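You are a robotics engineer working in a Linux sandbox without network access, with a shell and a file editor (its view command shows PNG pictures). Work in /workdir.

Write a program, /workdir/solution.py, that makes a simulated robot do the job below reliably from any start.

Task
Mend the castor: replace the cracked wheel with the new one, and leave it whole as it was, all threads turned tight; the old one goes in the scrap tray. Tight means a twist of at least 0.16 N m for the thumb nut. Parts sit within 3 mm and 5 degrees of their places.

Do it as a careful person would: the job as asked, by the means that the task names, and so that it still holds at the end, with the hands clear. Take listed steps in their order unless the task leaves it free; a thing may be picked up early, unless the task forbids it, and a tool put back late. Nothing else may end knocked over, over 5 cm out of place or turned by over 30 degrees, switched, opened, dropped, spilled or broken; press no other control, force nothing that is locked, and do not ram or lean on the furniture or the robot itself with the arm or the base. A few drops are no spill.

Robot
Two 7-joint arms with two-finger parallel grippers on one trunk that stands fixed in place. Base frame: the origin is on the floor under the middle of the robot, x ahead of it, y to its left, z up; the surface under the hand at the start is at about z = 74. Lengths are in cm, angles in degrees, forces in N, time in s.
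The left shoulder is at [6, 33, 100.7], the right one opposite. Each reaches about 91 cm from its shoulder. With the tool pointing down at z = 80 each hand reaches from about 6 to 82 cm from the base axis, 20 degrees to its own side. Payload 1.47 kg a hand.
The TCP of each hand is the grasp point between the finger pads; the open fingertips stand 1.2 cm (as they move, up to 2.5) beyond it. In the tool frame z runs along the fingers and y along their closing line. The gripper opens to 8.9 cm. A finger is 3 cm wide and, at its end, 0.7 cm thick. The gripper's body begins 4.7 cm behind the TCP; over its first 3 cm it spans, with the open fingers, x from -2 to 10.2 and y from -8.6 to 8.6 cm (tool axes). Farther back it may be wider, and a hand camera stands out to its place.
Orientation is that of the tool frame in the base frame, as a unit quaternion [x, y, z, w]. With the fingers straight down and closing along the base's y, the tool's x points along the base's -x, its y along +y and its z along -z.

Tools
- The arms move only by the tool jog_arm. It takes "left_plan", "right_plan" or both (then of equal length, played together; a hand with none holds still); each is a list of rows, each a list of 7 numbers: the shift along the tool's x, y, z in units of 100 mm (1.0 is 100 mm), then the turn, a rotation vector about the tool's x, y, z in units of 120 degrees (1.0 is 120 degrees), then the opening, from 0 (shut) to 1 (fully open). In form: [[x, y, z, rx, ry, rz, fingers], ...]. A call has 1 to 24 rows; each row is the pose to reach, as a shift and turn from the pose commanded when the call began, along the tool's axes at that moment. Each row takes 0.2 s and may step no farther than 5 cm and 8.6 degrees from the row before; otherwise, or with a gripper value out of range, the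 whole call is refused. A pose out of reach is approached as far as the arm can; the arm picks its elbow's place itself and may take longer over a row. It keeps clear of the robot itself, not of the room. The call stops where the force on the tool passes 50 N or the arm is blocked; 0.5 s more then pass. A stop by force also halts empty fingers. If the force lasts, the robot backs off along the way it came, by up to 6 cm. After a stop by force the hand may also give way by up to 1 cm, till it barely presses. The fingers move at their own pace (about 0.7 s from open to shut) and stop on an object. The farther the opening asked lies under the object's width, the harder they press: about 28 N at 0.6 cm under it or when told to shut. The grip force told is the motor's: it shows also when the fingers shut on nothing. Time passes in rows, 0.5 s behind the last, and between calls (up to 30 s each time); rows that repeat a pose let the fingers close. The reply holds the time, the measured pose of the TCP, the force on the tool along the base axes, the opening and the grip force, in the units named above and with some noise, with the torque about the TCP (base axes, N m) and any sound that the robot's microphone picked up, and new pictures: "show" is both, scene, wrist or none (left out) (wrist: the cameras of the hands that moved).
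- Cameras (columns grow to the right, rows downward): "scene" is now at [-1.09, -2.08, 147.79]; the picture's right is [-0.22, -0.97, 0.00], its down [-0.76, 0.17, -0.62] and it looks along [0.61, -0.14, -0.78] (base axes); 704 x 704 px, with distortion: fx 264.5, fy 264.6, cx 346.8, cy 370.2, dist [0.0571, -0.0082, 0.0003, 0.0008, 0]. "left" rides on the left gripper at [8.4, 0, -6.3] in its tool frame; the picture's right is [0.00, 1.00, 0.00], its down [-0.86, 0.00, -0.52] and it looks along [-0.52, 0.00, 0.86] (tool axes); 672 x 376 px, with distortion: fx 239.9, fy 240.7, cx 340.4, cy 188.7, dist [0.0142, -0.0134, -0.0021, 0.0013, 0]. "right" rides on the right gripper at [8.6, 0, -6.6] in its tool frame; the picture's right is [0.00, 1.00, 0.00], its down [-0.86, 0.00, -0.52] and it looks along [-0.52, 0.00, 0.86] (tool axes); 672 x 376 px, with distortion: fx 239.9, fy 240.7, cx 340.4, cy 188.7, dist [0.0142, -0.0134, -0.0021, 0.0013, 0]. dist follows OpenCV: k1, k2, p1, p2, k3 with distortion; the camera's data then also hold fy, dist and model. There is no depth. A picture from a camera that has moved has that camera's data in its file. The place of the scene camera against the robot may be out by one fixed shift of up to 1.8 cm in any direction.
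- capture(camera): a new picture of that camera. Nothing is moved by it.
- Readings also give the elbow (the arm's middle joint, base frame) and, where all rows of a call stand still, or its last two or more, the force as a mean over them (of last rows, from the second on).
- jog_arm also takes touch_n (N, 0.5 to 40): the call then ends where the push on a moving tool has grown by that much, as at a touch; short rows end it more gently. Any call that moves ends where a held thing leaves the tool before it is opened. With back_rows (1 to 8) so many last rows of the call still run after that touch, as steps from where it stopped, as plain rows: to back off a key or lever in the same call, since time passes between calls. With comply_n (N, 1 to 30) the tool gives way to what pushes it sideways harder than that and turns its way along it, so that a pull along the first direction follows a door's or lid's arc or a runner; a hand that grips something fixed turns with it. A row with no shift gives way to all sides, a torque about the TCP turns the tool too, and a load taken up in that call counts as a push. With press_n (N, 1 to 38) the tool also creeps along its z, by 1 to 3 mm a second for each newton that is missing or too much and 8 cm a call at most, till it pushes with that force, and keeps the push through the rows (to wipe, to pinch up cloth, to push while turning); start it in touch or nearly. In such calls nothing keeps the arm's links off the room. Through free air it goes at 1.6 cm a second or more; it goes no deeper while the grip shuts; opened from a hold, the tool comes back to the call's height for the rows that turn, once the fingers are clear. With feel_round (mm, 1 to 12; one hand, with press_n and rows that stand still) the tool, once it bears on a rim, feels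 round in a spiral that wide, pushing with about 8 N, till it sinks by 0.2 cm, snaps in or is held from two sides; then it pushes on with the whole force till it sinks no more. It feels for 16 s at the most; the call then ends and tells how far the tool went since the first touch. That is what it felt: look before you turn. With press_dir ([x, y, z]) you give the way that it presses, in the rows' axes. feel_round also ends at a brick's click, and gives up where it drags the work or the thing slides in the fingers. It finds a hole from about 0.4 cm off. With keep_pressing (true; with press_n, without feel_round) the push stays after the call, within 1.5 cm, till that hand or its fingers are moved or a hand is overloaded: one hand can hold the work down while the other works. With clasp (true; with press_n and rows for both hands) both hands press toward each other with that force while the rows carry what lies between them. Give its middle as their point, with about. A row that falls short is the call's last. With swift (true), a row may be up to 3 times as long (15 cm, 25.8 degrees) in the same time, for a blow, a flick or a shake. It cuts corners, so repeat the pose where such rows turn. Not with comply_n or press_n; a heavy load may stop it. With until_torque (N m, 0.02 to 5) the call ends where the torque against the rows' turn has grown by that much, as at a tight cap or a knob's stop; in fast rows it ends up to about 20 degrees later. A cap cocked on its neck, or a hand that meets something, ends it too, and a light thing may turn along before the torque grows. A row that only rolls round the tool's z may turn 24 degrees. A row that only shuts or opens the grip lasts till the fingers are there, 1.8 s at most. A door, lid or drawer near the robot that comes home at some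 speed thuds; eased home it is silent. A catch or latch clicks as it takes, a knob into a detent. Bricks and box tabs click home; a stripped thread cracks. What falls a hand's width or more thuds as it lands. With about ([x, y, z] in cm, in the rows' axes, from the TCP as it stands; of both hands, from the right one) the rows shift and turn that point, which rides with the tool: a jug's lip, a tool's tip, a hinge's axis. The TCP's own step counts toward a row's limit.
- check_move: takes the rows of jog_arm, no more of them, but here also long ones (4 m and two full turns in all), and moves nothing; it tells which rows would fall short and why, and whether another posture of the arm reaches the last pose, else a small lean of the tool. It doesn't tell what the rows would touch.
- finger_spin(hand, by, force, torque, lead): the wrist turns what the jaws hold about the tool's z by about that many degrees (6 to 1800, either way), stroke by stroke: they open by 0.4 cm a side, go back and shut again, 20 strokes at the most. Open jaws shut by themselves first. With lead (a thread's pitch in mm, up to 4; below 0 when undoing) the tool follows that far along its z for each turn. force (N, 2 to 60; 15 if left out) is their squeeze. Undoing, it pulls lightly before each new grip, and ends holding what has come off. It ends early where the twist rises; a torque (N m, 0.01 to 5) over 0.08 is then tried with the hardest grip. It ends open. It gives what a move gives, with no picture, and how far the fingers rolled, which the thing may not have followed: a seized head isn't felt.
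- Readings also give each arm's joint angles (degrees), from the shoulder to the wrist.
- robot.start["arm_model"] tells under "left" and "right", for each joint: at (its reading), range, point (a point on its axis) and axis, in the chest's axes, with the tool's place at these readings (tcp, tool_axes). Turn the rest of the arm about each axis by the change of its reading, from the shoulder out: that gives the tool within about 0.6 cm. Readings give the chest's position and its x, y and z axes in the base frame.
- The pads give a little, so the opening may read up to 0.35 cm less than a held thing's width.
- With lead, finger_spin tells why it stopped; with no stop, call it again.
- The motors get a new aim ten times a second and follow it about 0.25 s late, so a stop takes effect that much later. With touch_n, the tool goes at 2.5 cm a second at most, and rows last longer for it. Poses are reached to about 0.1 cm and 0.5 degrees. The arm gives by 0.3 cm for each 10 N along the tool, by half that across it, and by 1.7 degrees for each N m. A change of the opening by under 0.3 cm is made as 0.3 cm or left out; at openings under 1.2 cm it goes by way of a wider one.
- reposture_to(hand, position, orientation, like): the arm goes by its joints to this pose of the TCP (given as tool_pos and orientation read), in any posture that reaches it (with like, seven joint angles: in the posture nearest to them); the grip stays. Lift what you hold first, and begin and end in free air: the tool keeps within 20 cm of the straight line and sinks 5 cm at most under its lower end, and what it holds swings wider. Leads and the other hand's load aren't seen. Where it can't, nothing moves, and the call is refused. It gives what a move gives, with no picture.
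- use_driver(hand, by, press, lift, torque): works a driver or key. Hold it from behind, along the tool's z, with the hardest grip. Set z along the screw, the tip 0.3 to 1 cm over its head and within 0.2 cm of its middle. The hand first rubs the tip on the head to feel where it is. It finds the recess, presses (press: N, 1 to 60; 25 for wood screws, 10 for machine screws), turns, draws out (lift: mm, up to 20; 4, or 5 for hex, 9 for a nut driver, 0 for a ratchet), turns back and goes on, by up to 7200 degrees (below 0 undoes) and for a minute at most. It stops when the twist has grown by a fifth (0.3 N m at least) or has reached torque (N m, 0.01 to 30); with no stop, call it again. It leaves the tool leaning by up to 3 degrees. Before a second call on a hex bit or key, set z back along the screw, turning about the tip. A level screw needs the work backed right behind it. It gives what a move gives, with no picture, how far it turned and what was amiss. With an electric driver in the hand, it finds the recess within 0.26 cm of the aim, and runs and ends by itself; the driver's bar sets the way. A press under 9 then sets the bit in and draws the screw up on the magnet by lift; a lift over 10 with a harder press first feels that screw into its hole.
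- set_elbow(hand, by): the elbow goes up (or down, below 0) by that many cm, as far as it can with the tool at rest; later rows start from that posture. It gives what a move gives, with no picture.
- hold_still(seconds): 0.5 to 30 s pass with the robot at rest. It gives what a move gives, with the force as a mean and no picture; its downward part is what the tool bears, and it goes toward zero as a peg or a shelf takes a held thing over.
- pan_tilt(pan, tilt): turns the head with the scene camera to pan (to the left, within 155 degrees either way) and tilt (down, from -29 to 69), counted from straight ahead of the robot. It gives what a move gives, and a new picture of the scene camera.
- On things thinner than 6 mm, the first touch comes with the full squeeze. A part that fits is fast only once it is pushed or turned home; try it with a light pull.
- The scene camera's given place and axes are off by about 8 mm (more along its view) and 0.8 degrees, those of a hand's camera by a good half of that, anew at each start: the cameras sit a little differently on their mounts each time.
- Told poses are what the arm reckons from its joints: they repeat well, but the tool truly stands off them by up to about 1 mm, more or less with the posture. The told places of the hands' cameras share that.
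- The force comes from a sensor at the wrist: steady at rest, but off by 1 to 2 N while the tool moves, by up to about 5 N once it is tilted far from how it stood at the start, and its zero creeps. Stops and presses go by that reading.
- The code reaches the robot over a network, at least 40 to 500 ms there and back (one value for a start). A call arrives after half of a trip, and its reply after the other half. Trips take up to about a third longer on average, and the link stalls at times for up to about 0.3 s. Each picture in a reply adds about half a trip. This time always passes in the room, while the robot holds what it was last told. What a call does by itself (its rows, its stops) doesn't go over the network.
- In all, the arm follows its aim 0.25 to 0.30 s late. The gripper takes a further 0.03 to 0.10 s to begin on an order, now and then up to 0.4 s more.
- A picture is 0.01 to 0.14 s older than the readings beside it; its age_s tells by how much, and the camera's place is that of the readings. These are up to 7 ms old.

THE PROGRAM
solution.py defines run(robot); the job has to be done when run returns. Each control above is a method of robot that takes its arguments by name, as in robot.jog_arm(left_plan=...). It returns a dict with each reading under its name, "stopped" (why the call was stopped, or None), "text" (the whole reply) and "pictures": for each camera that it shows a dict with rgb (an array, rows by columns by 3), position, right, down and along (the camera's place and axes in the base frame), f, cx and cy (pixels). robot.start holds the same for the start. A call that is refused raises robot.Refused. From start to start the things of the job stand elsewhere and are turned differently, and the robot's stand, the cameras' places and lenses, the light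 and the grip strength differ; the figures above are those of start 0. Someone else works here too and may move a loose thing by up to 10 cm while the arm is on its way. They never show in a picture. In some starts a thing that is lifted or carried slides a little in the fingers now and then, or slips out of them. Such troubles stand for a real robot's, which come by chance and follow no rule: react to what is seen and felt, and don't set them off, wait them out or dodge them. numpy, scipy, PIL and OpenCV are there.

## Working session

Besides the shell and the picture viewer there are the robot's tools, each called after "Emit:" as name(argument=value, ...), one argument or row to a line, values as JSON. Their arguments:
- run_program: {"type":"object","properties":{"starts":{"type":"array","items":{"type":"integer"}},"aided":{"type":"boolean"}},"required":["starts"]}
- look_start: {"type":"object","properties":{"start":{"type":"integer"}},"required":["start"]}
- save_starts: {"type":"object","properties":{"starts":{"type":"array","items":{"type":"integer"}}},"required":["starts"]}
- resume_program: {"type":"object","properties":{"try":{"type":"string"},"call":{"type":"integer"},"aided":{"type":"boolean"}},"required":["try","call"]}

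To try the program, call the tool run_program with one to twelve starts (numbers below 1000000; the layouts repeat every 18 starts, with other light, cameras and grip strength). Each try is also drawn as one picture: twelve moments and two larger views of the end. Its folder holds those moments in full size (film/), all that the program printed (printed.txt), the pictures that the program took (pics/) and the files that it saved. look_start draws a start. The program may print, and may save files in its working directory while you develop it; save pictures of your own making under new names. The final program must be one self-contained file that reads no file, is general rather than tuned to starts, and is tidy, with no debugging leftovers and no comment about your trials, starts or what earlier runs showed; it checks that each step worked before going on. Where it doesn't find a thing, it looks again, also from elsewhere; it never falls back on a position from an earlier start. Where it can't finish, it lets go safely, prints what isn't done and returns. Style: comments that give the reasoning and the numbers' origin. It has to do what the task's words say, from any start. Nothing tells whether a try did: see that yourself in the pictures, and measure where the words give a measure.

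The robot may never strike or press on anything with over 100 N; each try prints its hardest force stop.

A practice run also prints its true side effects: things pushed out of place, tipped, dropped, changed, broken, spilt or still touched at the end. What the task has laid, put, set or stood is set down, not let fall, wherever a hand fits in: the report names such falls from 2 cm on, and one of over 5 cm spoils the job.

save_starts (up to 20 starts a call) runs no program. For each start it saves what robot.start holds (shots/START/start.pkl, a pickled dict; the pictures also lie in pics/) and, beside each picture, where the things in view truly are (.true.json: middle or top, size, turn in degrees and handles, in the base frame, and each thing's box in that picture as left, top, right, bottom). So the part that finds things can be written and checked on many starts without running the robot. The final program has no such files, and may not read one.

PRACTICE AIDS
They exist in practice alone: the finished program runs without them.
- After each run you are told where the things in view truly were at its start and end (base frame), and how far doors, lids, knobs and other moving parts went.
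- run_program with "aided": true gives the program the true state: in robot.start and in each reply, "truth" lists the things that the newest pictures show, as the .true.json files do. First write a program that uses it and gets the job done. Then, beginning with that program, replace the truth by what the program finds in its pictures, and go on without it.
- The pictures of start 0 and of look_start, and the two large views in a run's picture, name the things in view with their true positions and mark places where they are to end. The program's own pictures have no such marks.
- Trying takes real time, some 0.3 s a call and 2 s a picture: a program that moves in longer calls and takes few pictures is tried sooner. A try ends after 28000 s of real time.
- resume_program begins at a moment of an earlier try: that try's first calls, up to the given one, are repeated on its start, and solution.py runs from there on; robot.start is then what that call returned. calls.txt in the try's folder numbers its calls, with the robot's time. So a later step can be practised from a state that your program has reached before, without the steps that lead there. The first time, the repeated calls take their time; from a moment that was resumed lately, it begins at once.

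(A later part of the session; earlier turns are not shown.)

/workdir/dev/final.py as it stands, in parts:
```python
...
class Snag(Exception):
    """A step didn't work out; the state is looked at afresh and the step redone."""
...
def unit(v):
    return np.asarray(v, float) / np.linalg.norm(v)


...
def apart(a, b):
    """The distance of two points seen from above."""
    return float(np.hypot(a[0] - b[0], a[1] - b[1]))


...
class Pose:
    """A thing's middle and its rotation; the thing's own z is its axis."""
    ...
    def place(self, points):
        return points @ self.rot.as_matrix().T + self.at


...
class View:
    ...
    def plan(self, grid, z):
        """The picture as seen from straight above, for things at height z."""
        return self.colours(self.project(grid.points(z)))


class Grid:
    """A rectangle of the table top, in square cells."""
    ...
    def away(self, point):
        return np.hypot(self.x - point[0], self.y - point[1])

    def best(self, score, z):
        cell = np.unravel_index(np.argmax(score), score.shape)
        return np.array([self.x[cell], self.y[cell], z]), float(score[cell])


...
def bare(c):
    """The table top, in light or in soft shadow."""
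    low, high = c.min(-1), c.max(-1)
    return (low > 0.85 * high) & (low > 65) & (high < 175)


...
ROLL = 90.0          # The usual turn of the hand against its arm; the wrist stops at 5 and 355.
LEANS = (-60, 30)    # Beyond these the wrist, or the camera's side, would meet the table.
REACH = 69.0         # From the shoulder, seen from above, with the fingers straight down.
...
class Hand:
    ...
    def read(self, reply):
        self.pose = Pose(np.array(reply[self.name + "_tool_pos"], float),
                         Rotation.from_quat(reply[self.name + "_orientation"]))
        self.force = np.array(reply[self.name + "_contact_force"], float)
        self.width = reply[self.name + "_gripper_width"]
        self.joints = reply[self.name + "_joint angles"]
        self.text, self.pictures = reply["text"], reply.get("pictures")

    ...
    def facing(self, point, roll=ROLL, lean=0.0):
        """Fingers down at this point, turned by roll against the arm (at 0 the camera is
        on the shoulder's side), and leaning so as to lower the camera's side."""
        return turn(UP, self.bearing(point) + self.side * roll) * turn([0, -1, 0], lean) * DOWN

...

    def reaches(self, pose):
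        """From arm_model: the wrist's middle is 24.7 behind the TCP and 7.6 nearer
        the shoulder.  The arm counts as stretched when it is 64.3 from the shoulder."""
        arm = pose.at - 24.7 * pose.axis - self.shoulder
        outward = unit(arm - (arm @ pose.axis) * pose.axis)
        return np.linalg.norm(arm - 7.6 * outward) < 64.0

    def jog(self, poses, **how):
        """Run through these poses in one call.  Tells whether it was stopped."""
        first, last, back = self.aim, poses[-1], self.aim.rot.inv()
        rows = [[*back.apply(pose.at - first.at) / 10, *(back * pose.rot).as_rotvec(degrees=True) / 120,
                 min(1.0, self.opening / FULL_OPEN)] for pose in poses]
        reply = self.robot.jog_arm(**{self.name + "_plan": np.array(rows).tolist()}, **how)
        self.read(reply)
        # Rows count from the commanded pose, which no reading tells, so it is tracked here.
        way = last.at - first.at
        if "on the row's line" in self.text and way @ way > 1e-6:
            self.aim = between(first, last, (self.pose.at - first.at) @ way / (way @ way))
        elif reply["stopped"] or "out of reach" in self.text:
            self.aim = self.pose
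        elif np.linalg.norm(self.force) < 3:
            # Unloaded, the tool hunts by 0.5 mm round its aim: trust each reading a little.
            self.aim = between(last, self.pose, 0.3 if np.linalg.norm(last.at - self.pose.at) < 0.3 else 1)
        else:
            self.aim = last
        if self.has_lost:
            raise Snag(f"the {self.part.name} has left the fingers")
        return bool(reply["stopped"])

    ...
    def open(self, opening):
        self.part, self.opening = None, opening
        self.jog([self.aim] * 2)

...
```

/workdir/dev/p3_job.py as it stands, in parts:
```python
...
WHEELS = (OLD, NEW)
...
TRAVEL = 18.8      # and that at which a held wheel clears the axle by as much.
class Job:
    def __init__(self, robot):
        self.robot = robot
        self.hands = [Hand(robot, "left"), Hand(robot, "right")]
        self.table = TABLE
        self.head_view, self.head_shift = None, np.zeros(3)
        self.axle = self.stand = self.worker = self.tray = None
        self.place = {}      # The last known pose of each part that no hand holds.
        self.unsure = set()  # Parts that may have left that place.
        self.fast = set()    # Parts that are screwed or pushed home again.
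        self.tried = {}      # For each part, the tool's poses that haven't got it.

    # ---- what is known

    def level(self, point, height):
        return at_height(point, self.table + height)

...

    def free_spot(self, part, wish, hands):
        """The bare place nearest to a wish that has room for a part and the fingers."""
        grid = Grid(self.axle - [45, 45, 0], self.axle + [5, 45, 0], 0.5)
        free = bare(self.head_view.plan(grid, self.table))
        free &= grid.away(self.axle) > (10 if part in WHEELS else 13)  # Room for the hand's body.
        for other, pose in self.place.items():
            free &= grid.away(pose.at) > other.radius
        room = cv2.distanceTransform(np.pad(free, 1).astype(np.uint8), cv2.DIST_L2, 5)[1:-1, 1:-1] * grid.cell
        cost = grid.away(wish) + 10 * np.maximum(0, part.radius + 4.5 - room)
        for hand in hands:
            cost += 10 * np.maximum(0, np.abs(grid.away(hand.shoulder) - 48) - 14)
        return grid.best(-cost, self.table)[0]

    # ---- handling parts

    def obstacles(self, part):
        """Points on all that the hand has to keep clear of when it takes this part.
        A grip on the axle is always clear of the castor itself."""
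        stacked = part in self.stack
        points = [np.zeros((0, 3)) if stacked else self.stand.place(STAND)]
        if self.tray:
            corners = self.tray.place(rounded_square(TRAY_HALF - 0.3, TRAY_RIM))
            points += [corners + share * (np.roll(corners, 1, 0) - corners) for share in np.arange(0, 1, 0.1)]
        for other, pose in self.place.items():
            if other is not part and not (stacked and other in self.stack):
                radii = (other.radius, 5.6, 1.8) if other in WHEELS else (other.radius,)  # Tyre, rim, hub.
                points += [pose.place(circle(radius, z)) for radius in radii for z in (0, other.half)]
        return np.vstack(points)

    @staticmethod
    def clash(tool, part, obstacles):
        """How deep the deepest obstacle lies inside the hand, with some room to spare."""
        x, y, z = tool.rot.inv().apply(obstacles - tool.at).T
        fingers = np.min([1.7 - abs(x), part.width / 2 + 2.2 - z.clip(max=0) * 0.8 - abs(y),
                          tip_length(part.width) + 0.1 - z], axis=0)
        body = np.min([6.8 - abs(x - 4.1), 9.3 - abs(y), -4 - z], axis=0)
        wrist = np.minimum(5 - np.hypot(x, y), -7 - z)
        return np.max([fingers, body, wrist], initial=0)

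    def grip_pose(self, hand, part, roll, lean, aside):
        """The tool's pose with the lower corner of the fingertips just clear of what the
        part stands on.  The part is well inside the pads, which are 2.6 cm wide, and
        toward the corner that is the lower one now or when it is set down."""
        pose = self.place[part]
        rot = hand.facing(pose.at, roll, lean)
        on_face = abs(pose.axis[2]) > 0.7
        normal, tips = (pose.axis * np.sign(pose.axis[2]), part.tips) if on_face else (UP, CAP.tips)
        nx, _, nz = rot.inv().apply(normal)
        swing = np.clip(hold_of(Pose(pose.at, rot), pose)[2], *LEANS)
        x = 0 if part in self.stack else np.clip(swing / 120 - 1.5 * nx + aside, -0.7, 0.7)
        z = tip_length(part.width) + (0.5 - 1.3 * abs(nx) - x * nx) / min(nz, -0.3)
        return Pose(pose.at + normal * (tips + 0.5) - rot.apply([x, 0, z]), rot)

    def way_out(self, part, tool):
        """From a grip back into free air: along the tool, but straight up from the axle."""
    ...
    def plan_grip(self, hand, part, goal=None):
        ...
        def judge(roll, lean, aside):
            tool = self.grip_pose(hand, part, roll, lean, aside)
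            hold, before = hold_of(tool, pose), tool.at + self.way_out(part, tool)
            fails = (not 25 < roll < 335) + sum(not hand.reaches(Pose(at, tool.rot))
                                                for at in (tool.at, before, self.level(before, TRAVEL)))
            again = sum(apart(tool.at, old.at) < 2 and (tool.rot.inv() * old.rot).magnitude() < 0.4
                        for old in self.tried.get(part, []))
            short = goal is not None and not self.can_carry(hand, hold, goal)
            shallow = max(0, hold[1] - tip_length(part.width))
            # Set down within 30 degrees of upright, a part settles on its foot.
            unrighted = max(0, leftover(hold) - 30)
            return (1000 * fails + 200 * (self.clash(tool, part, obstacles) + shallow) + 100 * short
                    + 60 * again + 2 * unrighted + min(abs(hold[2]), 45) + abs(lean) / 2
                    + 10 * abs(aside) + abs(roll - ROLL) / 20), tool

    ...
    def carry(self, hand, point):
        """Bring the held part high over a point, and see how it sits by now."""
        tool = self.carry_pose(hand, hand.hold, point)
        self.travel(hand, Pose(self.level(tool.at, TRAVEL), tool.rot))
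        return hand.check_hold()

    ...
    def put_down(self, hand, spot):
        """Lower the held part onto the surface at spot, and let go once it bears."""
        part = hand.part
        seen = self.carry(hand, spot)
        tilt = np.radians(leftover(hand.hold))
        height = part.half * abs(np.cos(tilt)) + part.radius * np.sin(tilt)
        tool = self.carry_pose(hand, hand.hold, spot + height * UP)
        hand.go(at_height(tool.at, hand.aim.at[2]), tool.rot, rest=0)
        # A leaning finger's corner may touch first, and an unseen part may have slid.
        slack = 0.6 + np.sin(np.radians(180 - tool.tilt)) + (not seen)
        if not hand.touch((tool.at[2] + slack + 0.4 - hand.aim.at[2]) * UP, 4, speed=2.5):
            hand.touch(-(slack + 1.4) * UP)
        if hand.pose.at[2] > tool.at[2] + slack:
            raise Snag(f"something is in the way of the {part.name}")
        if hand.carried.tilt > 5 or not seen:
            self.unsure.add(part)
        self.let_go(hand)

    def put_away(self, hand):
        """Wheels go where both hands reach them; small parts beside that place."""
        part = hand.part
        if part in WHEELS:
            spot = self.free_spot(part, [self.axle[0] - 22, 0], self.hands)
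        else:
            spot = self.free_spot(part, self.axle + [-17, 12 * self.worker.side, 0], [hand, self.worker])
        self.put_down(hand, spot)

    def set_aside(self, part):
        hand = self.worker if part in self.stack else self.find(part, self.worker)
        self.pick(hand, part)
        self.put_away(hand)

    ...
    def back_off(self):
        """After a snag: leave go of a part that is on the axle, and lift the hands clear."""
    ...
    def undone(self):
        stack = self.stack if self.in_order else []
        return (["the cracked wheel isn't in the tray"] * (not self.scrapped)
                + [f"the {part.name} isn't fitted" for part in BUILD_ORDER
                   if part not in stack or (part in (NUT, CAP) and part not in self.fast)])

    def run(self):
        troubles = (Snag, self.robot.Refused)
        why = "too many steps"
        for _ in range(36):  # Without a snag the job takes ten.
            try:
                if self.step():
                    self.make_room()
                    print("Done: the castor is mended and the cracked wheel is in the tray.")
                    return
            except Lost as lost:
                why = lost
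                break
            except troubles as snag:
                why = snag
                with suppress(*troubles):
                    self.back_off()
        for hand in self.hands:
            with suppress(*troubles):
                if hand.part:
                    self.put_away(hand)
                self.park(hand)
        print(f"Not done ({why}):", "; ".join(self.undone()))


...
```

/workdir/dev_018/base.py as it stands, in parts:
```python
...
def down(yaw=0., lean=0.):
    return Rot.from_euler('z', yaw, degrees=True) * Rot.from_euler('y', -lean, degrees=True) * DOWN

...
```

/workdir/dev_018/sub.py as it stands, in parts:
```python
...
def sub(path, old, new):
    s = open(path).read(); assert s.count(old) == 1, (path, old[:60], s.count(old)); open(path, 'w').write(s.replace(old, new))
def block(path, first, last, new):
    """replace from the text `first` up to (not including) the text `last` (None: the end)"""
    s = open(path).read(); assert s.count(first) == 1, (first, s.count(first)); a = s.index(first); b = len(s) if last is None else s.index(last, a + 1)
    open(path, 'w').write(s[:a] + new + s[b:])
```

```bash
cd /workdir; cat dev/harness.py; cat dev/build.sh dev/l.sh dev/sub.py dev/x_tumble.py dev/x_drop.py; grep -n "def carry_pose" -A22 dev_018/p3_job.py
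```

```text
# ======== practice logger (not part of the final program) ========
import pickle as _pk, time as _time, traceback as _tb
_LOG = []; _BEST = [0]
_NAMES = {'cap': 'axle cap', 'thumb nut': 'thumb nut', 'collar': 'brass collar', 'cracked wheel': 'cracked wheel', 'new wheel': 'new wheel'}
class _Spy:
    def __init__(s, robot):
        s._r = robot; s.start = robot.start; s.Refused = robot.Refused; s.n = 0; s.truth = {}; s.t = 0; s.reads = {}; s.note(robot.start)
    def note(s, r):
        s.t = r.get('time', s.t); s.low = min([getattr(s, '__dict__').get('low', (999, 0))] + [(r[h + '_elbow'][2], s.n) for h in ('left', 'right') if h + '_elbow' in r])
        for t in r.get('truth') or []:
            if 'centre' in t: s.truth[t['name']] = t
    def __getattr__(s, name):
        f = getattr(s._r, name)
        def call(**kw):
            r = f(**kw); s.n += 1; s.note(r)
            h = 'left' if 'left_plan' in kw else 'right' if 'right_plan' in kw else kw.get('hand', kw.get('camera'))
            extra = [l for l in r['text'].split('\n') if not l.startswith(('time', 'left_', 'right_', 'chest', 'head', 'left joints', 'right joints'))]
            opts = {k: (round(v, 2) if isinstance(v, float) else v) for k, v in kw.items() if not k.endswith('_plan') and k not in ('hand', 'camera', 'press_dir', 'position', 'orientation', 'like')}
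            if h in ('left', 'right') and name != 'capture':
                _LOG.append(f"  {s.n} {s.t} {name} {h[0]} {opts or ''} p{r[h+'_tool_pos']} F{r[h+'_contact_force']} w{r[h+'_gripper_width']} g{r[h+'_grasp_force']} J{[round(j) for j in r[h+'_joint angles']]} {[e[:170] for e in extra] or ''}")
            else: _LOG.append(f"  {s.n} {s.t} {name} {h} {extra or ''}")
            if name in ('capture', 'pan_tilt') or kw.get('show'):
                _LOG.append('      T ' + '; '.join(f"{t['name'][:9]} {t['centre']} {t.get('tilt')}" for t in r.get('truth') or [] if 'centre' in t and t['name'] in _NAMES.values()))
                s.reads[s.n] = ({k: v for k, v in r.items() if k not in ('pictures', 'text')}, h)
            return r
        return call
def _fmt(v):
    if isinstance(v, Pose): return f"Pose({np.round(v.at, 2).tolist()},tilt {v.tilt:.1f} yaw {heading(v.rot.apply([1, 0, 0])):.0f})"
    if isinstance(v, np.ndarray): return str(np.round(v, 2).tolist()) if v.size < 10 else 'arr'
    if isinstance(v, (Part, Hand)): return v.name
    if isinstance(v, (float, np.floating)): return f"{v:.2f}"
    if isinstance(v, (tuple, list)): return '(' + ', '.join(_fmt(x) for x in v[:4]) + ')'
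    if isinstance(v, (bool, np.bool_, int, str, type(None))): return str(v)
    return '_'
def _wrap(owner, name, spy):
    f = getattr(owner, name) if isinstance(owner, type) else owner[name]
    def g(*a, **k):
        args = ', '.join(_fmt(x) for x in a if _fmt(x) != '_')
        if name == 'measure': _BEST[0] = 0
        if isinstance(owner, type) and name not in ('check_hold', 'measure', 'spot'): _LOG.append(f"> {name}({args})")
        try: r = f(*a, **k)
        except (Snag, Lost, spy.Refused) as e:
            if not getattr(e, 'told', 0): e.told = 1; _LOG.append(f"!! {spy.n} t={spy.t} SNAG in {name}: {e}")
            raise
        if r is not None and name not in ('check_hold', 'measure'): _LOG.append(f"< {name} = {_fmt(r)}")
        if name == 'check_hold' and a[0].part:
            h = a[0]; c = h.carried; t = spy.truth.get(_NAMES[h.part.name])
            _LOG.append(f"HOLD {spy.n} {h.part.name} ok={r} {'fresh' if k else ''} hold {np.round(h.hold, 2).tolist()} est {_fmt(c)}" + (f" err {np.round(c.at - t['centre'], 2).tolist()} true tilt {t['tilt']}" if t else ''))
        if name == 'measure':
            t = spy.truth.get(_NAMES[a[2].name])
            _LOG.append(f"SEEN {spy.n} {a[2].name} {_fmt(r)} share {_BEST[0]:.2f}" + (f" err {np.round(r.at - t['centre'], 2).tolist()}" if t and r else '') + (f" true {t['centre']} tilt {t['tilt']}" if t else ''))
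        if name == 'calibrate': _LOG.append(f"CAL {a[1].name} {np.round(a[1].mount, 2).tolist()} table {a[0].table:.2f} axle {np.round(a[0].axle + r, 2).tolist()}")
        return r
    if isinstance(owner, type): setattr(owner, name, g)
    else: owner[name] = g
_run = run
def run(robot):
    spy = _Spy(robot); t0 = _time.process_time()
    for n, f in list(vars(Job).items()):
        if type(f).__name__ == 'function' and n not in _QUIET and not n.startswith('_'): _wrap(Job, n, spy)
    _wrap(Hand, 'check_hold', spy)
    for n in ('spot_tray', 'fit_tray', 'spot_stand'): _wrap(globals(), n, spy)
    def _fit(*a, _f=fit, **k):
        r = _f(*a, **k); _BEST[0] = max(_BEST[0], r[1]) if len(a[2]) == 5 else r[1]
        if len(a[2]) != 5: _LOG.append(f"< fit {_fmt(r)}")
        return r
    globals()['fit'] = _fit
    try: _run(spy)
    except Exception: _LOG.append(_tb.format_exc()); print(_tb.format_exc()[-900:])
    open('log.txt', 'w').write('\n'.join(_LOG) + '\n'); _pk.dump(getattr(spy, 'reads', {}), open('reads.pkl', 'wb'))
    print('snags:', len([l for l in _LOG if l.startswith('!!')]), [l[3:100] for l in _LOG if l.startswith('!!')][:4], 'cpu', round(_time.process_time() - t0), 'elbow', spy.low, 'tilts', [t['tilt'] for t in spy.truth.values() if t['name'] in _NAMES.values()])
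_QUIET = {'seat', 'clash', 'likelihood', 'way_out', 'travel', 'fly', 'park', 'parking', 'carry_pose', 'grip_pose', 'nearer', 'overview', 'run', 'level', 'rise', 'obstacles', 'on_axle', 'gap_under', 'hand_for', 'make_room', 'plausible', 'guesses', 'can_carry', 'hover', 'carry'}
cd /workdir
cat dev/p1_vision.py dev/p2_hand.py dev/p3_job.py > dev/final.py
if [ "$1" = final ]; then cp dev/final.py solution.py; else cat dev/final.py dev/harness.py $2 > solution.py; fi
python3 -m py_compile solution.py && echo built $(wc -l < dev/final.py)
# l.sh RUN FROM TO : the log between two call numbers
awk -v a=$2 -v b=$3 '/^  [0-9]+ /{n=$1} n>=a && n<=b' /workdir/runs/$1/log.txt | sed 's/(\(right\|left\) hand): the force on the tool changed.*//; s/jog_arm //' | grep -v '^< fit' | cut -c1-${4:-210}
H='/workdir/dev/p2_hand.py'; J='/workdir/dev/p3_job.py'; V='/workdir/dev/p1_vision.py'
def sub(path, old, new):
    s = open(path).read(); assert s.count(old) == 1, (path, old[:60], s.count(old)); open(path, 'w').write(s.replace(old, new))
def block(path, first, last, new):
    """replace from the text `first` up to (not including) the text `last` (None: the end)"""
    s = open(path).read(); assert s.count(first) == 1, (first, s.count(first)); a = s.index(first); b = len(s) if last is None else s.index(last, a + 1)
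    open(path, 'w').write(s[:a] + new + s[b:])

# fault injection: the small parts tumble onto the bare table
_TUMBLE = {CAP, NUT, COLLAR}; _put_down = Job.put_down
def _tumble(self, hand, spot):
    part = hand.part
    if part not in _TUMBLE: return _put_down(self, hand, spot)
    _TUMBLE.remove(part)
    rng = np.random.default_rng(int(abs(hand.pose.at.sum()) * 1000))
    at = self.level(spot, rng.uniform(8, 16))
    self.travel(hand, Pose(at, hand.facing(at, ROLL, rng.uniform(-60, -45))))
    hand.read(self.robot.jog_arm(**{hand.name + '_plan': [[0] * 6 + [(part.width + 1.5) / FULL_OPEN]] * 4}))
    _LOG.append(f'DROP {part.name}')
    hand.jog([hand.aim] * 3)
Job.put_down = _tumble

# fault injection: let parts go above the castor
_DROPS = []; _JOB = []
_init = Job.__init__
def _new_init(self, robot):
    _init(self, robot); _JOB.append(self)
    rng = np.random.default_rng(int(robot.start['pictures']['scene']['rgb'][100:110, 100:110].sum()))
    kinds = [(CAP, 1), (NUT, 1), (COLLAR, 1), (CAP, -1), (NUT, -1), (COLLAR, -1), (OLD, 1), (NEW, -1)]
    for i in rng.permutation(len(kinds))[:3]:
        _DROPS.append((*kinds[i], rng.uniform(0, 11)))
    print('drops', [(p.name, d, round(r, 1)) for p, d, r in _DROPS])
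Job.__init__ = _new_init
_jog = Hand.jog
def _drop_jog(self, poses, **how):
    job = _JOB[0] if _JOB else None
    if self.part and job and not how and self.aim.at[2] > job.table + 17:
        for d in _DROPS:
            part, way, rad = d
            if part is not self.part: continue
            r = [apart(p.at, job.axle) for p in [self.aim, *poses]]
            ks = [k for k in range(len(poses)) if (r[k] - rad) * way <= 0 < (r[k + 1] - rad) * way]
            if not ks: continue
            _DROPS.remove(d); k = ks[0]
            first, back = self.aim, self.aim.rot.inv()
            seq = [first, *poses]; cut = between(seq[k], seq[k + 1], (rad - r[k]) / (r[k + 1] - r[k]))
            ps = list(poses[:k]) + [cut] + [between(cut, seq[k + 1], 0.5)] * 4
            rows = [[*back.apply(p.at - first.at) / 10, *(back * p.rot).as_rotvec(degrees=True) / 120, 0.0 if i <= k else (part.width + 0.8) / FULL_OPEN] for i, p in enumerate(ps)]
            self.read(self.robot.jog_arm(**{self.name + '_plan': np.array(rows).tolist()})); self.aim = self.pose
            _LOG.append(f'DROP {part.name} {way} {rad:.1f}')
            return _jog(self, [self.aim] * 3)
    return _jog(self, poses, **how)
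Hand.jog = _drop_jog
413:    def carry_pose(hand, hold, point):
414-        """The tool's pose that has a part so held upright, or as nearly as can be, with its
415-        middle at point.  A tool that leans back does so toward the shoulder."""
416-        lean = np.clip(hold[2], *LEANS)
417-        rot = hand.facing(point, 180 if lean < -8 else ROLL, lean)
418-        return Pose(point - rot.apply([hold[0], 0, hold[1]]), rot)
419-
420-    def can_carry(self, hand, hold, point):
421-        tool = self.carry_pose(hand, hold, point)
422-        return hand.reaches(Pose(self.level(tool.at, TRAVEL), tool.rot))
423-
424-    def carry(self, hand, point):
425-        """Bring the held part high over a point, and see how it sits by now."""
426-        tool = self.carry_pose(hand, hand.hold, point)
427-        self.travel(hand, Pose(self.level(tool.at, TRAVEL), tool.rot))
428-        return hand.check_hold()
429-
430-    def let_go(self, hand):
431-        part = hand.part
432-        self.place[part] = hand.carried
433-        hand.open(part.width + 1.8)
434-        hand.go(hand.aim.at + 2 * UP, speed=5, rest=0)
435-        self.rise(hand)
```

```bash
cd /workdir; for s in 38 39 41; do echo == $s; grep -n "^!!\|^DROP\|^> put_down\|^< free_spot\|^< plan_grip" runs/020_start$s/log.txt | cut -c1-170 | head -30; done
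```

```text
== 38
67:< plan_grip = Pose([61.02, -9.94, 88.26],tilt 180.0 yaw 113)
79:< free_spot = [44.02, -21.94, 74.01]
80:> put_down(right, [44.02, -21.94, 74.01])
85:DROP cap
87:!! 43 t=92.2 SNAG in put_down: the cap has left the fingers
117:< plan_grip = Pose([61.02, -9.94, 86.31],tilt 180.0 yaw 113)
135:< free_spot = [44.02, -21.94, 74.01]
136:> put_down(right, [44.02, -21.94, 74.01])
141:DROP thumb nut
143:!! 72 t=330.4 SNAG in put_down: the thumb nut has left the fingers
168:< plan_grip = Pose([61.02, -9.94, 85.24],tilt 180.0 yaw 113)
181:< free_spot = [38.02, -19.94, 74.01]
182:> put_down(right, [38.02, -19.94, 74.01])
187:DROP collar
189:!! 94 t=375.0 SNAG in put_down: the collar has left the fingers
240:< plan_grip = Pose([61.02, -9.94, 83.96],tilt 180.0 yaw 113)
252:> put_down(right, [50.37, -43.69, 74.41])
308:< plan_grip = Pose([62.3, 24.01, 79.16],tilt 180.0 yaw -99)
325:< free_spot = [39.02, 0.06, 74.01]
326:> put_down(left, [39.02, 0.06, 74.01])
368:< plan_grip = Pose([39.04, 0.08, 79.16],tilt 180.0 yaw 135)
447:< plan_grip = Pose([39.04, -18.42, 76.89],tilt 120.0 yaw 44)
452:!! 205 t=597.3 SNAG in reach_for: the right hand didn't get to [ 30. -27.  93.]
493:< plan_grip = Pose([39.79, -17.66, 77.4],tilt 150.0 yaw 44)
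512:< free_spot = [34.52, -14.44, 74.01]
513:> put_down(right, [34.52, -14.44, 74.01])
566:< plan_grip = Pose([34.47, -14.62, 76.64],tilt 180.0 yaw 123)
645:< plan_grip = Pose([44.49, -24.07, 76.61],tilt 180.0 yaw 103)
654:!! 293 t=768.0 SNAG in pick: the fingers shut to 0.0 cm, not on the thumb nut
699:< plan_grip = Pose([49.41, -19.17, 76.61],tilt 180.0 yaw -102)
== 39
68:< plan_grip = Pose([60.98, -5.01, 88.23],tilt 180.0 yaw 117)
80:< free_spot = [44.98, -15.51, 73.98]
81:> put_down(right, [44.98, -15.51, 73.98])
86:DROP cap
88:!! 43 t=87.6 SNAG in put_down: the cap has left the fingers
119:< plan_grip = Pose([60.98, -5.01, 86.28],tilt 180.0 yaw 117)
137:< free_spot = [42.48, -14.51, 73.98]
138:> put_down(right, [42.48, -14.51, 73.98])
143:DROP thumb nut
145:!! 73 t=330.6 SNAG in put_down: the thumb nut has left the fingers
176:< plan_grip = Pose([60.98, -5.01, 85.21],tilt 180.0 yaw 117)
189:< free_spot = [40.48, -15.51, 73.98]
190:> put_down(right, [40.48, -15.51, 73.98])
195:DROP collar
197:!! 100 t=377.7 SNAG in put_down: the collar has left the fingers
253:< plan_grip = Pose([60.98, -5.01, 83.93],tilt 180.0 yaw 117)
265:> put_down(right, [47.78, -34.11, 74.38])
322:< plan_grip = Pose([60.05, 16.43, 79.13],tilt 180.0 yaw -107)
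339:< free_spot = [37.48, 6.49, 73.98]
340:> put_down(left, [37.48, 6.49, 73.98])
382:< plan_grip = Pose([37.46, 6.41, 79.13],tilt 180.0 yaw 141)
465:< plan_grip = Pose([35.65, -26.67, 76.99],tilt 180.0 yaw -138)
486:< free_spot = [40.48, -15.51, 73.98]
487:> put_down(right, [40.48, -15.51, 73.98])
541:< plan_grip = Pose([41.42, -15.28, 76.61],tilt 180.0 yaw 117)
620:< plan_grip = Pose([41.24, -7.7, 76.58],tilt 180.0 yaw 126)
677:< plan_grip = Pose([60.98, -5.01, 86.31],tilt 180.0 yaw 117)
685:!! 317 t=824.1 SNAG in screw_down: the nut doesn't get tight
712:< plan_grip = Pose([60.98, -5.01, 86.26],tilt 180.0 yaw 117)
727:< free_spot = [42.48, -14.51, 73.98]
== 41
65:< plan_grip = Pose([65.96, -5.02, 88.14],tilt 180.0 yaw 115)
77:< free_spot = [48.96, -13.02, 73.89]
78:> put_down(right, [48.96, -13.02, 73.89])
83:DROP cap
85:!! 41 t=87.3 SNAG in put_down: the cap has left the fingers
115:< plan_grip = Pose([65.96, -5.02, 86.19],tilt 180.0 yaw 115)
133:< free_spot = [44.46, -14.52, 73.89]
134:> put_down(right, [44.46, -14.52, 73.89])
139:DROP thumb nut
141:!! 70 t=320.4 SNAG in put_down: the thumb nut has left the fingers
171:< plan_grip = Pose([65.96, -5.02, 85.12],tilt 180.0 yaw 115)
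184:< free_spot = [45.46, -14.02, 73.89]
185:> put_down(right, [45.46, -14.02, 73.89])
190:DROP collar
192:!! 96 t=366.8 SNAG in put_down: the collar has left the fingers
264:< plan_grip = Pose([65.96, -5.02, 83.84],tilt 180.0 yaw 115)
276:> put_down(right, [52.67, -31.95, 74.29])
332:< plan_grip = Pose([64.14, 18.0, 79.04],tilt 180.0 yaw -104)
349:< free_spot = [35.96, -16.02, 73.89]
350:> put_down(left, [35.96, -16.02, 73.89])
391:< plan_grip = Pose([35.87, -16.13, 79.04],tilt 180.0 yaw 119)
473:< plan_grip = Pose([41.79, 12.7, 76.52],tilt 180.0 yaw 142)
552:< plan_grip = Pose([40.14, -2.06, 76.49],tilt 180.0 yaw 132)
609:< plan_grip = Pose([65.96, -5.02, 86.24],tilt 180.0 yaw 115)
617:!! 285 t=772.8 SNAG in screw_down: the nut doesn't get tight
644:< plan_grip = Pose([65.96, -5.02, 86.28],tilt 180.0 yaw 115)
659:< free_spot = [43.46, -16.02, 73.89]
660:> put_down(right, [43.46, -16.02, 73.89])
710:< plan_grip = Pose([42.97, -15.03, 76.81],tilt 150.0 yaw 115)
728:< free_spot = [39.96, -23.52, 73.89]
```

```bash
cd /workdir; grep -n "def fetch" -A22 dev_018/p3_job.py; grep -n "def plan_grip" -A40 dev_018/p3_job.py; grep -n "def thread_on" -A12 dev_018/p3_job.py
```

```text
467:    def fetch(self, part, hand, goal):
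468-        """Get a part into this hand, held so that it can go to the goal.  Tells whether
469-        it is; otherwise it has been laid where, and as, that hand can take it."""
470-        taker = self.worker
471-        if part not in self.stack:
472-            taker = self.find(part, hand)
473-            if (part in self.stack + self.strays or (part is OLD and self.scrapped)
474-                    or taker is not self.hand_for(self.place[part].at, hand)):
475-                return False
476-        self.pick(taker, part, goal if taker is hand else None)
477-        if taker is hand and self.can_carry(hand, hand.hold, goal):
478-            return True
479-        self.put_away(taker)
480-        return False
481-
482-    # ---- stripping the axle
483-
484-    def unscrew(self, hand):
485-        """Turn the nut off, at two turns or so to a call; gives its pose."""
486-        hold = hold_of(hand.pose, self.place[NUT])
487-        for _ in range(7):
488-            hand.spin(-900)
489-            if "come off" in hand.text:
351:    def plan_grip(self, hand, part, goal=None):
352-        """The plainest grip that the arm reaches, that keeps clear of the neighbours, that
353-        hasn't failed yet, and with which the part can be brought upright to the goal."""
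354-        pose, obstacles = self.place[part], self.obstacles(part)
355-        if 8 < pose.tilt < 165:  # The pads have to close square to its axis.
356-            square = hand.side * (heading(pose.axis) - hand.bearing(pose.at))
357-            rolls = [square % 360, (square + 180) % 360]
358-        else:
359-            rolls = range(30, 331, 15)
360-        leans = [0] if part in self.stack else range(LEANS[0], LEANS[1] + 1, 5)
361-
362-        def judge(roll, lean, aside):
363-            tool = self.grip_pose(hand, part, roll, lean, aside)
364-            hold, before = hold_of(tool, pose), tool.at + self.way_out(part, tool)
365-            fails = (not 25 < roll < 335) + sum(not hand.reaches(Pose(at, tool.rot))
366-                                                for at in (tool.at, before, self.level(before, TRAVEL)))
367-            again = sum(apart(tool.at, old.at) < 2 and (tool.rot.inv() * old.rot).magnitude() < 0.4
368-                        for old in self.tried.get(part, []))
369-            short = goal is not None and not self.can_carry(hand, hold, goal)
370-            unrighted = abs(hold[2] - np.clip(hold[2], *LEANS))
371-            return (1000 * fails + 200 * self.clash(tool, part, obstacles) + 100 * short + 60 * again
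372-                    + 2 * unrighted + abs(hold[2]) + abs(lean) / 2 + 10 * abs(aside) + abs(roll - ROLL) / 20), tool
373-
374-        cost, tool = min((judge(*grip) for grip in product(rolls, leans, (0, -0.6, 0.6))),
375-                         key=lambda pair: pair[0])
376-        if cost > 1000:
377-            raise Snag(f"the {part.name} is out of reach")
378-        return tool
379-
380-    def reach_for(self, hand, part, tool):
381-        """Bring the half-open fingers round a part, feeling their way.  Gives the way back."""
382-        self.make_room(hand)
383-        way = self.way_out(part, tool)
384-        self.rise(hand)
385-        hand.opening = part.width + 1.8
386-        self.travel(hand, Pose(tool.at + way, tool.rot))
387-        if not hand.touch(tool.at + 2.5 * unit(way) - hand.aim.at, 4, speed=2.5):
388-            hand.touch(tool.at - hand.aim.at, speed=1.5)
389-        if np.linalg.norm(hand.pose.at - tool.at) > 0.45:
390-            raise Snag(f"the fingers met something on their way to the {part.name}")
391-        return way
519:    def thread_on(self, hand):
520-        """Slide the held part down the axle till it bears on what is below."""
521-        part = hand.part
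522-        top = self.level(self.axle, AXLE_TOP + part.half)  # Resting on the axle's end.
523-        seen = self.carry(hand, top)
524-        for _ in range(4):
525-            if not seen or abs(hand.hold[2]) > 12 or abs(hand.hold[0]) > 1:
526-                raise Snag(f"the {part.name} sits badly in the fingers")
527-            tool = self.carry_pose(hand, hand.hold, top + 0.6 * UP)
528-            hand.go(tool.at, tool.rot, speed=10, rest=2)
529-            hand.check_hold()
530-            tool = self.carry_pose(hand, hand.hold, top + 0.4 * UP)
531-            hand.go(tool.at, tool.rot)
```

```bash
cd /workdir; cat > /tmp/e1.py <<'EOF'
exec(open('/workdir/dev/sub.py').read())
block(H, '    def reaches(self, pose):', '    def jog(self', '''    def reaches(self, pose):
        """From arm_model: the wrist's middle is 24.7 behind the TCP and 7.6 nearer the
        shoulder.  The arm is stretched when that is 64.3 from the shoulder, and folded at 20."""
        arm = pose.at - 24.7 * pose.axis - self.shoulder
        outward = unit(arm - (arm @ pose.axis) * pose.axis)
        return 20 < np.linalg.norm(arm - 7.6 * outward) < 64.0

''')
sub(J, '''        self.tried = {}      # For each part, the tool's poses that haven't got it.
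''', '''        self.tried = {}      # For each part, the tool's poses that haven't got it.
        self.blocked = []    # Places where a part couldn't be set down.
        self.trouble = None  # The latest snag.
''')
block(J, '    def free_spot(self', '    # ---- handling parts', '''    def free_spot(self, holder, wish, taker):
        """The bare place nearest to a wish that both these hands reach, with room for the
        held part and the fingers.  A hand that leans far needs 9 cm more for its wrist."""
        part = holder.part
        needed = part.radius + 4.5 + 10 * abs(np.sin(np.radians(np.clip(holder.hold[2], *LEANS))))
        grid = Grid(self.axle - [45, 45, 0], self.axle + [5, 45, 0], 0.5)
        free = bare(self.head_view.plan(grid, self.table))
        free &= grid.away(self.axle) > (10 if part in WHEELS else 13)  # Room for the hand's body.
        for other, pose in self.place.items():
            free &= grid.away(pose.at) > other.radius
        for point in self.blocked:
            free &= grid.away(point) > 1
        room = grid.cell * cv2.distanceTransform(np.pad(free, 1).astype(np.uint8), cv2.DIST_L2, 5)
        cost = grid.away(wish) + 10 * np.maximum(0, needed - room[1:-1, 1:-1])
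        for hand in (holder, taker):
            cost += 10 * np.maximum(0, np.abs(grid.away(hand.shoulder) - 48) - 14)
        return grid.best(-cost, self.table)[0]

''')
sub(J, 'min(abs(hold[2]), 45) + abs(lean) / 2', 'min(abs(hold[2]), 45) + 0.7 * abs(lean)')
block(J, '    @staticmethod\n    def carry_pose', '    def carry(self', '''    @staticmethod
    def carry_pose(hand, hold, point):
        """The tool's pose that has a part so held upright, or as nearly as can be, with its
        middle at point.  Leaning back toward the shoulder lengthens the reach."""
        lean = np.clip(hold[2], *LEANS)
        stretch = lean < -8 and apart(hand.shoulder, point) > REACH - 3
        rot = hand.facing(point, 180 if stretch else ROLL, lean)
        return Pose(point - rot.apply([hold[0], 0, hold[1]]), rot)

    def can_carry(self, hand, hold, point):
        """Whether a part so held can be brought to a point.  For the axle it has to sit
        about square and in the middle, or a finger's corner would land first."""
        tool = self.carry_pose(hand, hold, point)
        square = abs(hold[2]) < 12 and abs(hold[0]) < 1
        return ((square or apart(point, self.axle) > 1)
                and hand.reaches(Pose(self.level(tool.at, TRAVEL), tool.rot)))

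''')
sub(J, '''            raise Snag(f"something is in the way of the {part.name}")''', '''            self.blocked.append(spot)
            raise Snag(f"something is in the way of the {part.name}")''')
block(J, '    def put_away(self', '    def set_aside(self', '''    def put_away(self, hand):
        """Wheels go where both hands reach them; small parts beside that place."""
        if hand.part in WHEELS:
            wish, taker = [self.axle[0] - 22, 0], next(other for other in self.hands if other is not hand)
        else:
            wish, taker = self.axle + [-17, 12 * self.worker.side, 0], self.worker
        self.put_down(hand, self.free_spot(hand, wish, taker))

''')
block(J, '    def run(self):', 'def run(robot):', '''    def attempt(self, action, *details):
        """Do something and give its result; after a snag, get the hands clear instead."""
        snags = (Snag, self.robot.Refused)
        try:
            return action(*details)
        except snags as snag:
            self.trouble = snag
            with suppress(*snags):
                self.back_off()
            return None

    def run(self):
        try:
            # The job takes about ten steps; the others are for redoing what goes wrong.
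            done = any(self.attempt(self.step) for _ in range(36))
        except Lost as lost:
            done, self.trouble = False, lost
        why = self.trouble
        for hand in self.hands * 3:
            if hand.part:
                self.attempt(self.put_away, hand)
        self.attempt(self.make_room)
        if done:
            print("Done: the castor is mended and the cracked wheel is in the tray.")
        else:
            print(f"Not done ({why or 'too many steps'}):", "; ".join(self.undone()))


''')
EOF
python3 /tmp/e1.py; sed -i "s/_QUIET = {'seat',/_QUIET = {'attempt', 'seat',/" dev/harness.py; sh dev/build.sh dev dev/x_tumble.py
```

```text
built 1389
```

Emit:
run_program(
  starts=[34,38,39,41,43,44,46,47],
  aided=true,
)

```text
start 34: the program ran to its end; ended at 1501 s after 724 calls; force stops 0; side effects: none; picture: runs/021_start34/film.png
truly, at the start (base frame, cm): new wheel middle [58.0, 24.5, 75.9], turned -115.0 degrees; brass collar middle [66.0, 5.0, 83.1], turned -90.0 degrees; thumb nut middle [66.0, 5.0, 84.4], turned -90.0 degrees; axle cap middle [66.0, 5.0, 86.5], turned -90.0 degrees; cracked wheel middle [66.0, 5.0, 80.7], turned -90.0 degrees; scrap tray top [76.5, -25.6, 74.4], turned -117.0 degrees
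truly, at the end (base frame, cm): axle spacer middle [66.0, 5.0, 78.2], turned -90.0 degrees; new wheel middle [58.0, 24.5, 75.9], turned -115.0 degrees; brass collar middle [46.4, 13.6, 75.3], turned -175.0 degrees; thumb nut middle [44.1, 12.4, 74.7], turned 73.0 degrees; axle cap middle [41.1, 9.5, 75.0], turned -34.0 degrees; cracked wheel middle [30.5, 5.1, 75.9], turned -99.0 degrees; scrap tray top [76.5, -25.6, 74.4], turned -117.0 degrees
Not done (the right hand didn't get to [ 77. -26.  93.]): the cracked wheel isn't in the tray; the new wheel isn't fitted; the collar isn't fitted; the thumb nut isn't fitted; the cap isn't fitted
snags: 20 ['45 t=84.2 SNAG in put_down: the cap has left the fingers', '77 t=316.2 SNAG in put_down: the thumb nut has left the fingers', '101 t=359.6 SNAG in put_down: the collar has left the fingers', "156 t=459.9 SNAG in put_down: the right hand didn't get to [ 77. -25.  93.]"] cpu 69 elbow (107.08, 503) tilts [0, 45, 0, 90, 0]

start 38: the program ran to its end; ended at 1515 s after 566 calls; force stops 0; side effects: none; picture: runs/021_start38/film.png
truly, at the start (base frame, cm): new wheel middle [62.3, 24.0, 75.9], turned -29.0 degrees; brass collar middle [61.0, -10.0, 83.1], turned -90.0 degrees; thumb nut middle [61.0, -10.0, 84.4], turned -90.0 degrees; axle cap middle [61.0, -10.0, 86.5], turned -90.0 degrees; cracked wheel middle [61.0, -10.0, 80.7], turned -90.0 degrees; scrap tray top [50.3, -43.8, 74.4], turned -85.0 degrees; scrap tray middle [50.3, -43.8, 75.5], turned -85.0 degrees
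truly, at the end (base frame, cm): axle spacer middle [61.0, -10.0, 78.2], turned -90.0 degrees; new wheel middle [61.0, -10.0, 80.7], turned -88.0 degrees; brass collar middle [61.0, -10.0, 83.1], turned 90.0 degrees; thumb nut middle [61.0, -10.0, 84.4], turned -77.0 degrees; axle cap middle [61.0, -10.0, 86.5], turned -89.0 degrees; cracked wheel middle [50.4, -43.7, 76.3], turned -126.0 degrees; scrap tray top [50.3, -43.8, 74.4], turned -85.0 degrees; scrap tray middle [50.3, -43.8, 75.5], turned -85.0 degrees
Done: the castor is mended and the cracked wheel is in the tray.
snags: 4 ['43 t=88.5 SNAG in put_down: the cap has left the fingers', '72 t=329.9 SNAG in put_down: the thumb nut has left the fingers', '94 t=372.4 SNAG in put_down: the collar has left the fingers', "308 t=837.4 SNAG in screw_down: the nut doesn't get tight"] cpu 49 elbow (114.5, 23) tilts [0, 0, 0, 0, 0]

start 39: the program ran to its end; ended at 1436 s after 577 calls; force stops 0; side effects: none; picture: runs/021_start39/film.png
truly, at the start (base frame, cm): new wheel middle [60.1, 16.4, 75.9], turned -167.0 degrees; brass collar middle [61.0, -5.0, 83.1], turned -90.0 degrees; thumb nut middle [61.0, -5.0, 84.4], turned -90.0 degrees; axle cap middle [61.0, -5.0, 86.5], turned -90.0 degrees; cracked wheel middle [61.0, -5.0, 80.7], turned -90.0 degrees; scrap tray top [47.9, -34.2, 74.4], turned -115.0 degrees; scrap tray middle [47.9, -34.2, 75.5], turned -115.0 degrees
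truly, at the end (base frame, cm): axle spacer middle [61.0, -5.0, 78.2], turned -90.0 degrees; new wheel middle [61.0, -5.0, 80.7], turned 141.0 degrees; brass collar middle [60.9, -5.0, 83.1], turned -7.0 degrees; thumb nut middle [61.0, -5.0, 84.4], turned -89.0 degrees; axle cap middle [61.0, -5.0, 86.6], turned -54.0 degrees; cracked wheel middle [47.9, -34.1, 76.3], turned -119.0 degrees; scrap tray top [47.9, -34.2, 74.4], turned -115.0 degrees; scrap tray middle [47.9, -34.2, 75.5], turned -115.0 degrees; lid middle [93.0, -61.0, 89.3], turned -105.0 degrees
Done: the castor is mended and the cracked wheel is in the tray.
snags: 7 ['43 t=89.5 SNAG in put_down: the cap has left the fingers', '98 t=367.4 SNAG in put_down: the thumb nut has left the fingers', '120 t=411.6 SNAG in put_down: the collar has left the fingers', '178 t=523.8 SNAG in reach_for: the fingers met something on their way to the cap'] cpu 63 elbow (108.71, 334) tilts [0, 180, 0, 0, 0]

start 41: the program ran to its end; ended at 1471 s after 552 calls; force stops 0; side effects: none; picture: runs/021_start41/film.png
truly, at the start (base frame, cm): new wheel middle [64.1, 17.9, 75.9], turned -100.0 degrees; brass collar middle [66.0, -5.0, 83.1], turned -90.0 degrees; thumb nut middle [66.0, -5.0, 84.4], turned -90.0 degrees; axle cap middle [66.0, -5.0, 86.5], turned -90.0 degrees; cracked wheel middle [66.0, -5.0, 80.7], turned -90.0 degrees; scrap tray top [52.8, -32.0, 74.4], turned -123.0 degrees; scrap tray middle [52.8, -32.0, 75.5], turned -123.0 degrees
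truly, at the end (base frame, cm): axle spacer middle [66.0, -5.0, 78.2], turned -90.0 degrees; new wheel middle [66.0, -5.0, 80.7], turned -141.0 degrees; brass collar middle [66.0, -5.0, 83.1], turned 158.0 degrees; thumb nut middle [66.0, -5.0, 84.4], turned -42.0 degrees; axle cap middle [66.0, -5.0, 86.5], turned 57.0 degrees; cracked wheel middle [52.8, -32.0, 76.3], turned -114.0 degrees; scrap tray top [52.8, -32.0, 74.4], turned -123.0 degrees; scrap tray middle [52.8, -32.0, 75.5], turned -123.0 degrees
Done: the castor is mended and the cracked wheel is in the tray.
snags: 4 ['41 t=85.5 SNAG in put_down: the cap has left the fingers', '67 t=324.4 SNAG in put_down: the thumb nut has left the fingers', '94 t=372.8 SNAG in put_down: the collar has left the fingers', "318 t=846.2 SNAG in screw_down: the nut doesn't get tight"] cpu 52 elbow (105.5, 375) tilts [0, 0, 0, 0, 0]

start 43: the program ran to its end; ended at 1610 s after 543 calls; force stops 0; side effects: none; picture: runs/021_start43/film.png
truly, at the start (base frame, cm): new wheel middle [61.4, 28.7, 75.9], turned 76.0 degrees; brass collar middle [66.0, 10.0, 83.1], turned -90.0 degrees; thumb nut middle [66.0, 10.0, 84.4], turned -90.0 degrees; axle cap middle [66.0, 10.0, 86.5], turned -90.0 degrees; cracked wheel middle [66.0, 10.0, 80.7], turned -90.0 degrees; scrap tray top [61.0, -24.1, 74.4], turned -82.0 degrees; scrap tray middle [61.0, -24.1, 75.5], turned -82.0 degrees
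truly, at the end (base frame, cm): new wheel middle [66.0, 10.0, 80.7], turned 59.0 degrees; brass collar middle [66.0, 10.0, 83.1], turned -87.0 degrees; thumb nut middle [66.0, 10.0, 84.4], turned -147.0 degrees; axle cap middle [66.0, 10.0, 86.5], turned -124.0 degrees; cracked wheel middle [61.0, -24.0, 76.3], turned -145.0 degrees; scrap tray top [61.0, -24.1, 74.4], turned -82.0 degrees; scrap tray middle [61.0, -24.1, 75.5], turned -82.0 degrees
Done: the castor is mended and the cracked wheel is in the tray.
snags: 4 ['43 t=103.8 SNAG in put_down: the cap has left the fingers', '75 t=349.1 SNAG in put_down: the thumb nut has left the fingers', '103 t=407.0 SNAG in put_down: the collar has left the fingers', "282 t=857.1 SNAG in screw_down: the nut doesn't get tight"] cpu 48 elbow (105.58, 309) tilts [0, 0, 0, 0, 0]

start 44: the program ran to its end; ended at 1091 s after 418 calls; force stops 0; side effects: none; picture: runs/021_start44/film.png
truly, at the start (base frame, cm): new wheel middle [66.7, 27.9, 75.9], turned 61.0 degrees; brass collar middle [61.0, 0.0, 83.1], turned -90.0 degrees; thumb nut middle [61.0, 0.0, 84.4], turned -90.0 degrees; axle cap middle [61.0, 0.0, 86.5], turned -90.0 degrees; cracked wheel middle [61.0, 0.0, 80.7], turned -90.0 degrees; scrap tray top [58.7, -36.0, 74.4], turned -61.0 degrees
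truly, at the end (base frame, cm): new wheel middle [61.0, 0.0, 80.7], turned 35.0 degrees; brass collar middle [61.0, 0.0, 83.1], turned -67.0 degrees; thumb nut middle [61.0, 0.0, 84.4], turned 111.0 degrees; axle cap middle [61.0, 0.0, 86.5], turned -17.0 degrees; cracked wheel middle [58.6, -35.9, 76.3], turned -150.0 degrees; scrap tray top [58.7, -36.0, 74.4], turned -61.0 degrees; scrap tray middle [58.7, -36.0, 75.5], turned -61.0 degrees; lid middle [93.0, -56.0, 89.3], turned -105.0 degrees
Done: the castor is mended and the cracked wheel is in the tray.
snags: 3 ['43 t=83.6 SNAG in put_down: the cap has left the fingers', '72 t=310.2 SNAG in put_down: the thumb nut has left the fingers', '96 t=355.7 SNAG in put_down: the collar has left the fingers'] cpu 35 elbow (108.69, 223) tilts [0, 0, 0, 0, 0]

start 46: the program ran to its end; ended at 1257 s after 480 calls; force stops 0; side effects: none; picture: runs/021_start46/film.png
truly, at the start (base frame, cm): new wheel middle [65.4, 24.7, 75.9], turned 81.0 degrees; brass collar middle [61.0, 0.0, 83.1], turned -90.0 degrees; thumb nut middle [61.0, 0.0, 84.4], turned -90.0 degrees; axle cap middle [61.0, 0.0, 86.5], turned -90.0 degrees; cracked wheel middle [61.0, 0.0, 80.7], turned -90.0 degrees; scrap tray top [54.0, -33.4, 74.4], turned -77.0 degrees; scrap tray middle [54.0, -33.4, 75.5], turned -77.0 degrees
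truly, at the end (base frame, cm): new wheel middle [61.0, 0.0, 80.7], turned 58.0 degrees; brass collar middle [61.0, 0.0, 83.1], turned -159.0 degrees; thumb nut middle [61.0, 0.0, 84.4], turned -72.0 degrees; axle cap middle [61.0, 0.0, 86.6], turned -36.0 degrees; cracked wheel middle [54.1, -33.2, 76.3], turned -149.0 degrees; scrap tray top [54.0, -33.4, 74.4], turned -77.0 degrees; scrap tray middle [54.0, -33.4, 75.5], turned -77.0 degrees; lid middle [93.0, -56.0, 89.3], turned -105.0 degrees
Done: the castor is mended and the cracked wheel is in the tray.
snags: 4 ['43 t=86.6 SNAG in put_down: the cap has left the fingers', '75 t=321.7 SNAG in put_down: the thumb nut has left the fingers', '99 t=365.1 SNAG in put_down: the collar has left the fingers', "280 t=741.2 SNAG in screw_down: the nut doesn't get tight"] cpu 42 elbow (117.61, 230) tilts [0, 180, 0, 0, 0]

start 47: the program ran to its end; ended at 2141 s after 892 calls; force stops 0; side effects: sw cap on the floor; picture: runs/021_start47/film.png
truly, at the start (base frame, cm): new wheel middle [66.2, 28.2, 75.9], turned 14.0 degrees; brass collar middle [71.0, 10.0, 83.1], turned -90.0 degrees; thumb nut middle [71.0, 10.0, 84.4], turned -90.0 degrees; axle cap middle [71.0, 10.0, 86.5], turned -90.0 degrees; cracked wheel middle [71.0, 10.0, 80.7], turned -90.0 degrees; scrap tray top [59.5, -24.1, 74.4], turned -78.0 degrees; scrap tray middle [59.5, -24.1, 75.5], turned -78.0 degrees
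truly, at the end (base frame, cm): axle spacer middle [71.0, 10.0, 78.2], turned -90.0 degrees; new wheel middle [49.1, -0.1, 75.9], turned -19.0 degrees; brass collar middle [46.5, 24.1, 74.5], turned 14.0 degrees; thumb nut middle [54.1, 22.0, 74.7], turned 32.0 degrees; cracked wheel middle [59.5, -24.0, 76.3], turned -143.0 degrees; scrap tray top [59.5, -24.1, 74.4], turned -78.0 degrees; scrap tray middle [59.5, -24.1, 75.5], turned -78.0 degrees
Not done (the cap is nowhere to be seen): the new wheel isn't fitted; the collar isn't fitted; the thumb nut isn't fitted; the cap isn't fitted
snags: 9 ['43 t=86.8 SNAG in put_down: the cap has left the fingers', '77 t=325.0 SNAG in put_down: the thumb nut has left the fingers', '103 t=368.8 SNAG in put_down: the collar has left the fingers', '261 t=651.0 SNAG in pick: the collar has left the fingers'] cpu 52 elbow (112.79, 64) tilts [0, 180, 0, 90, 0]
```

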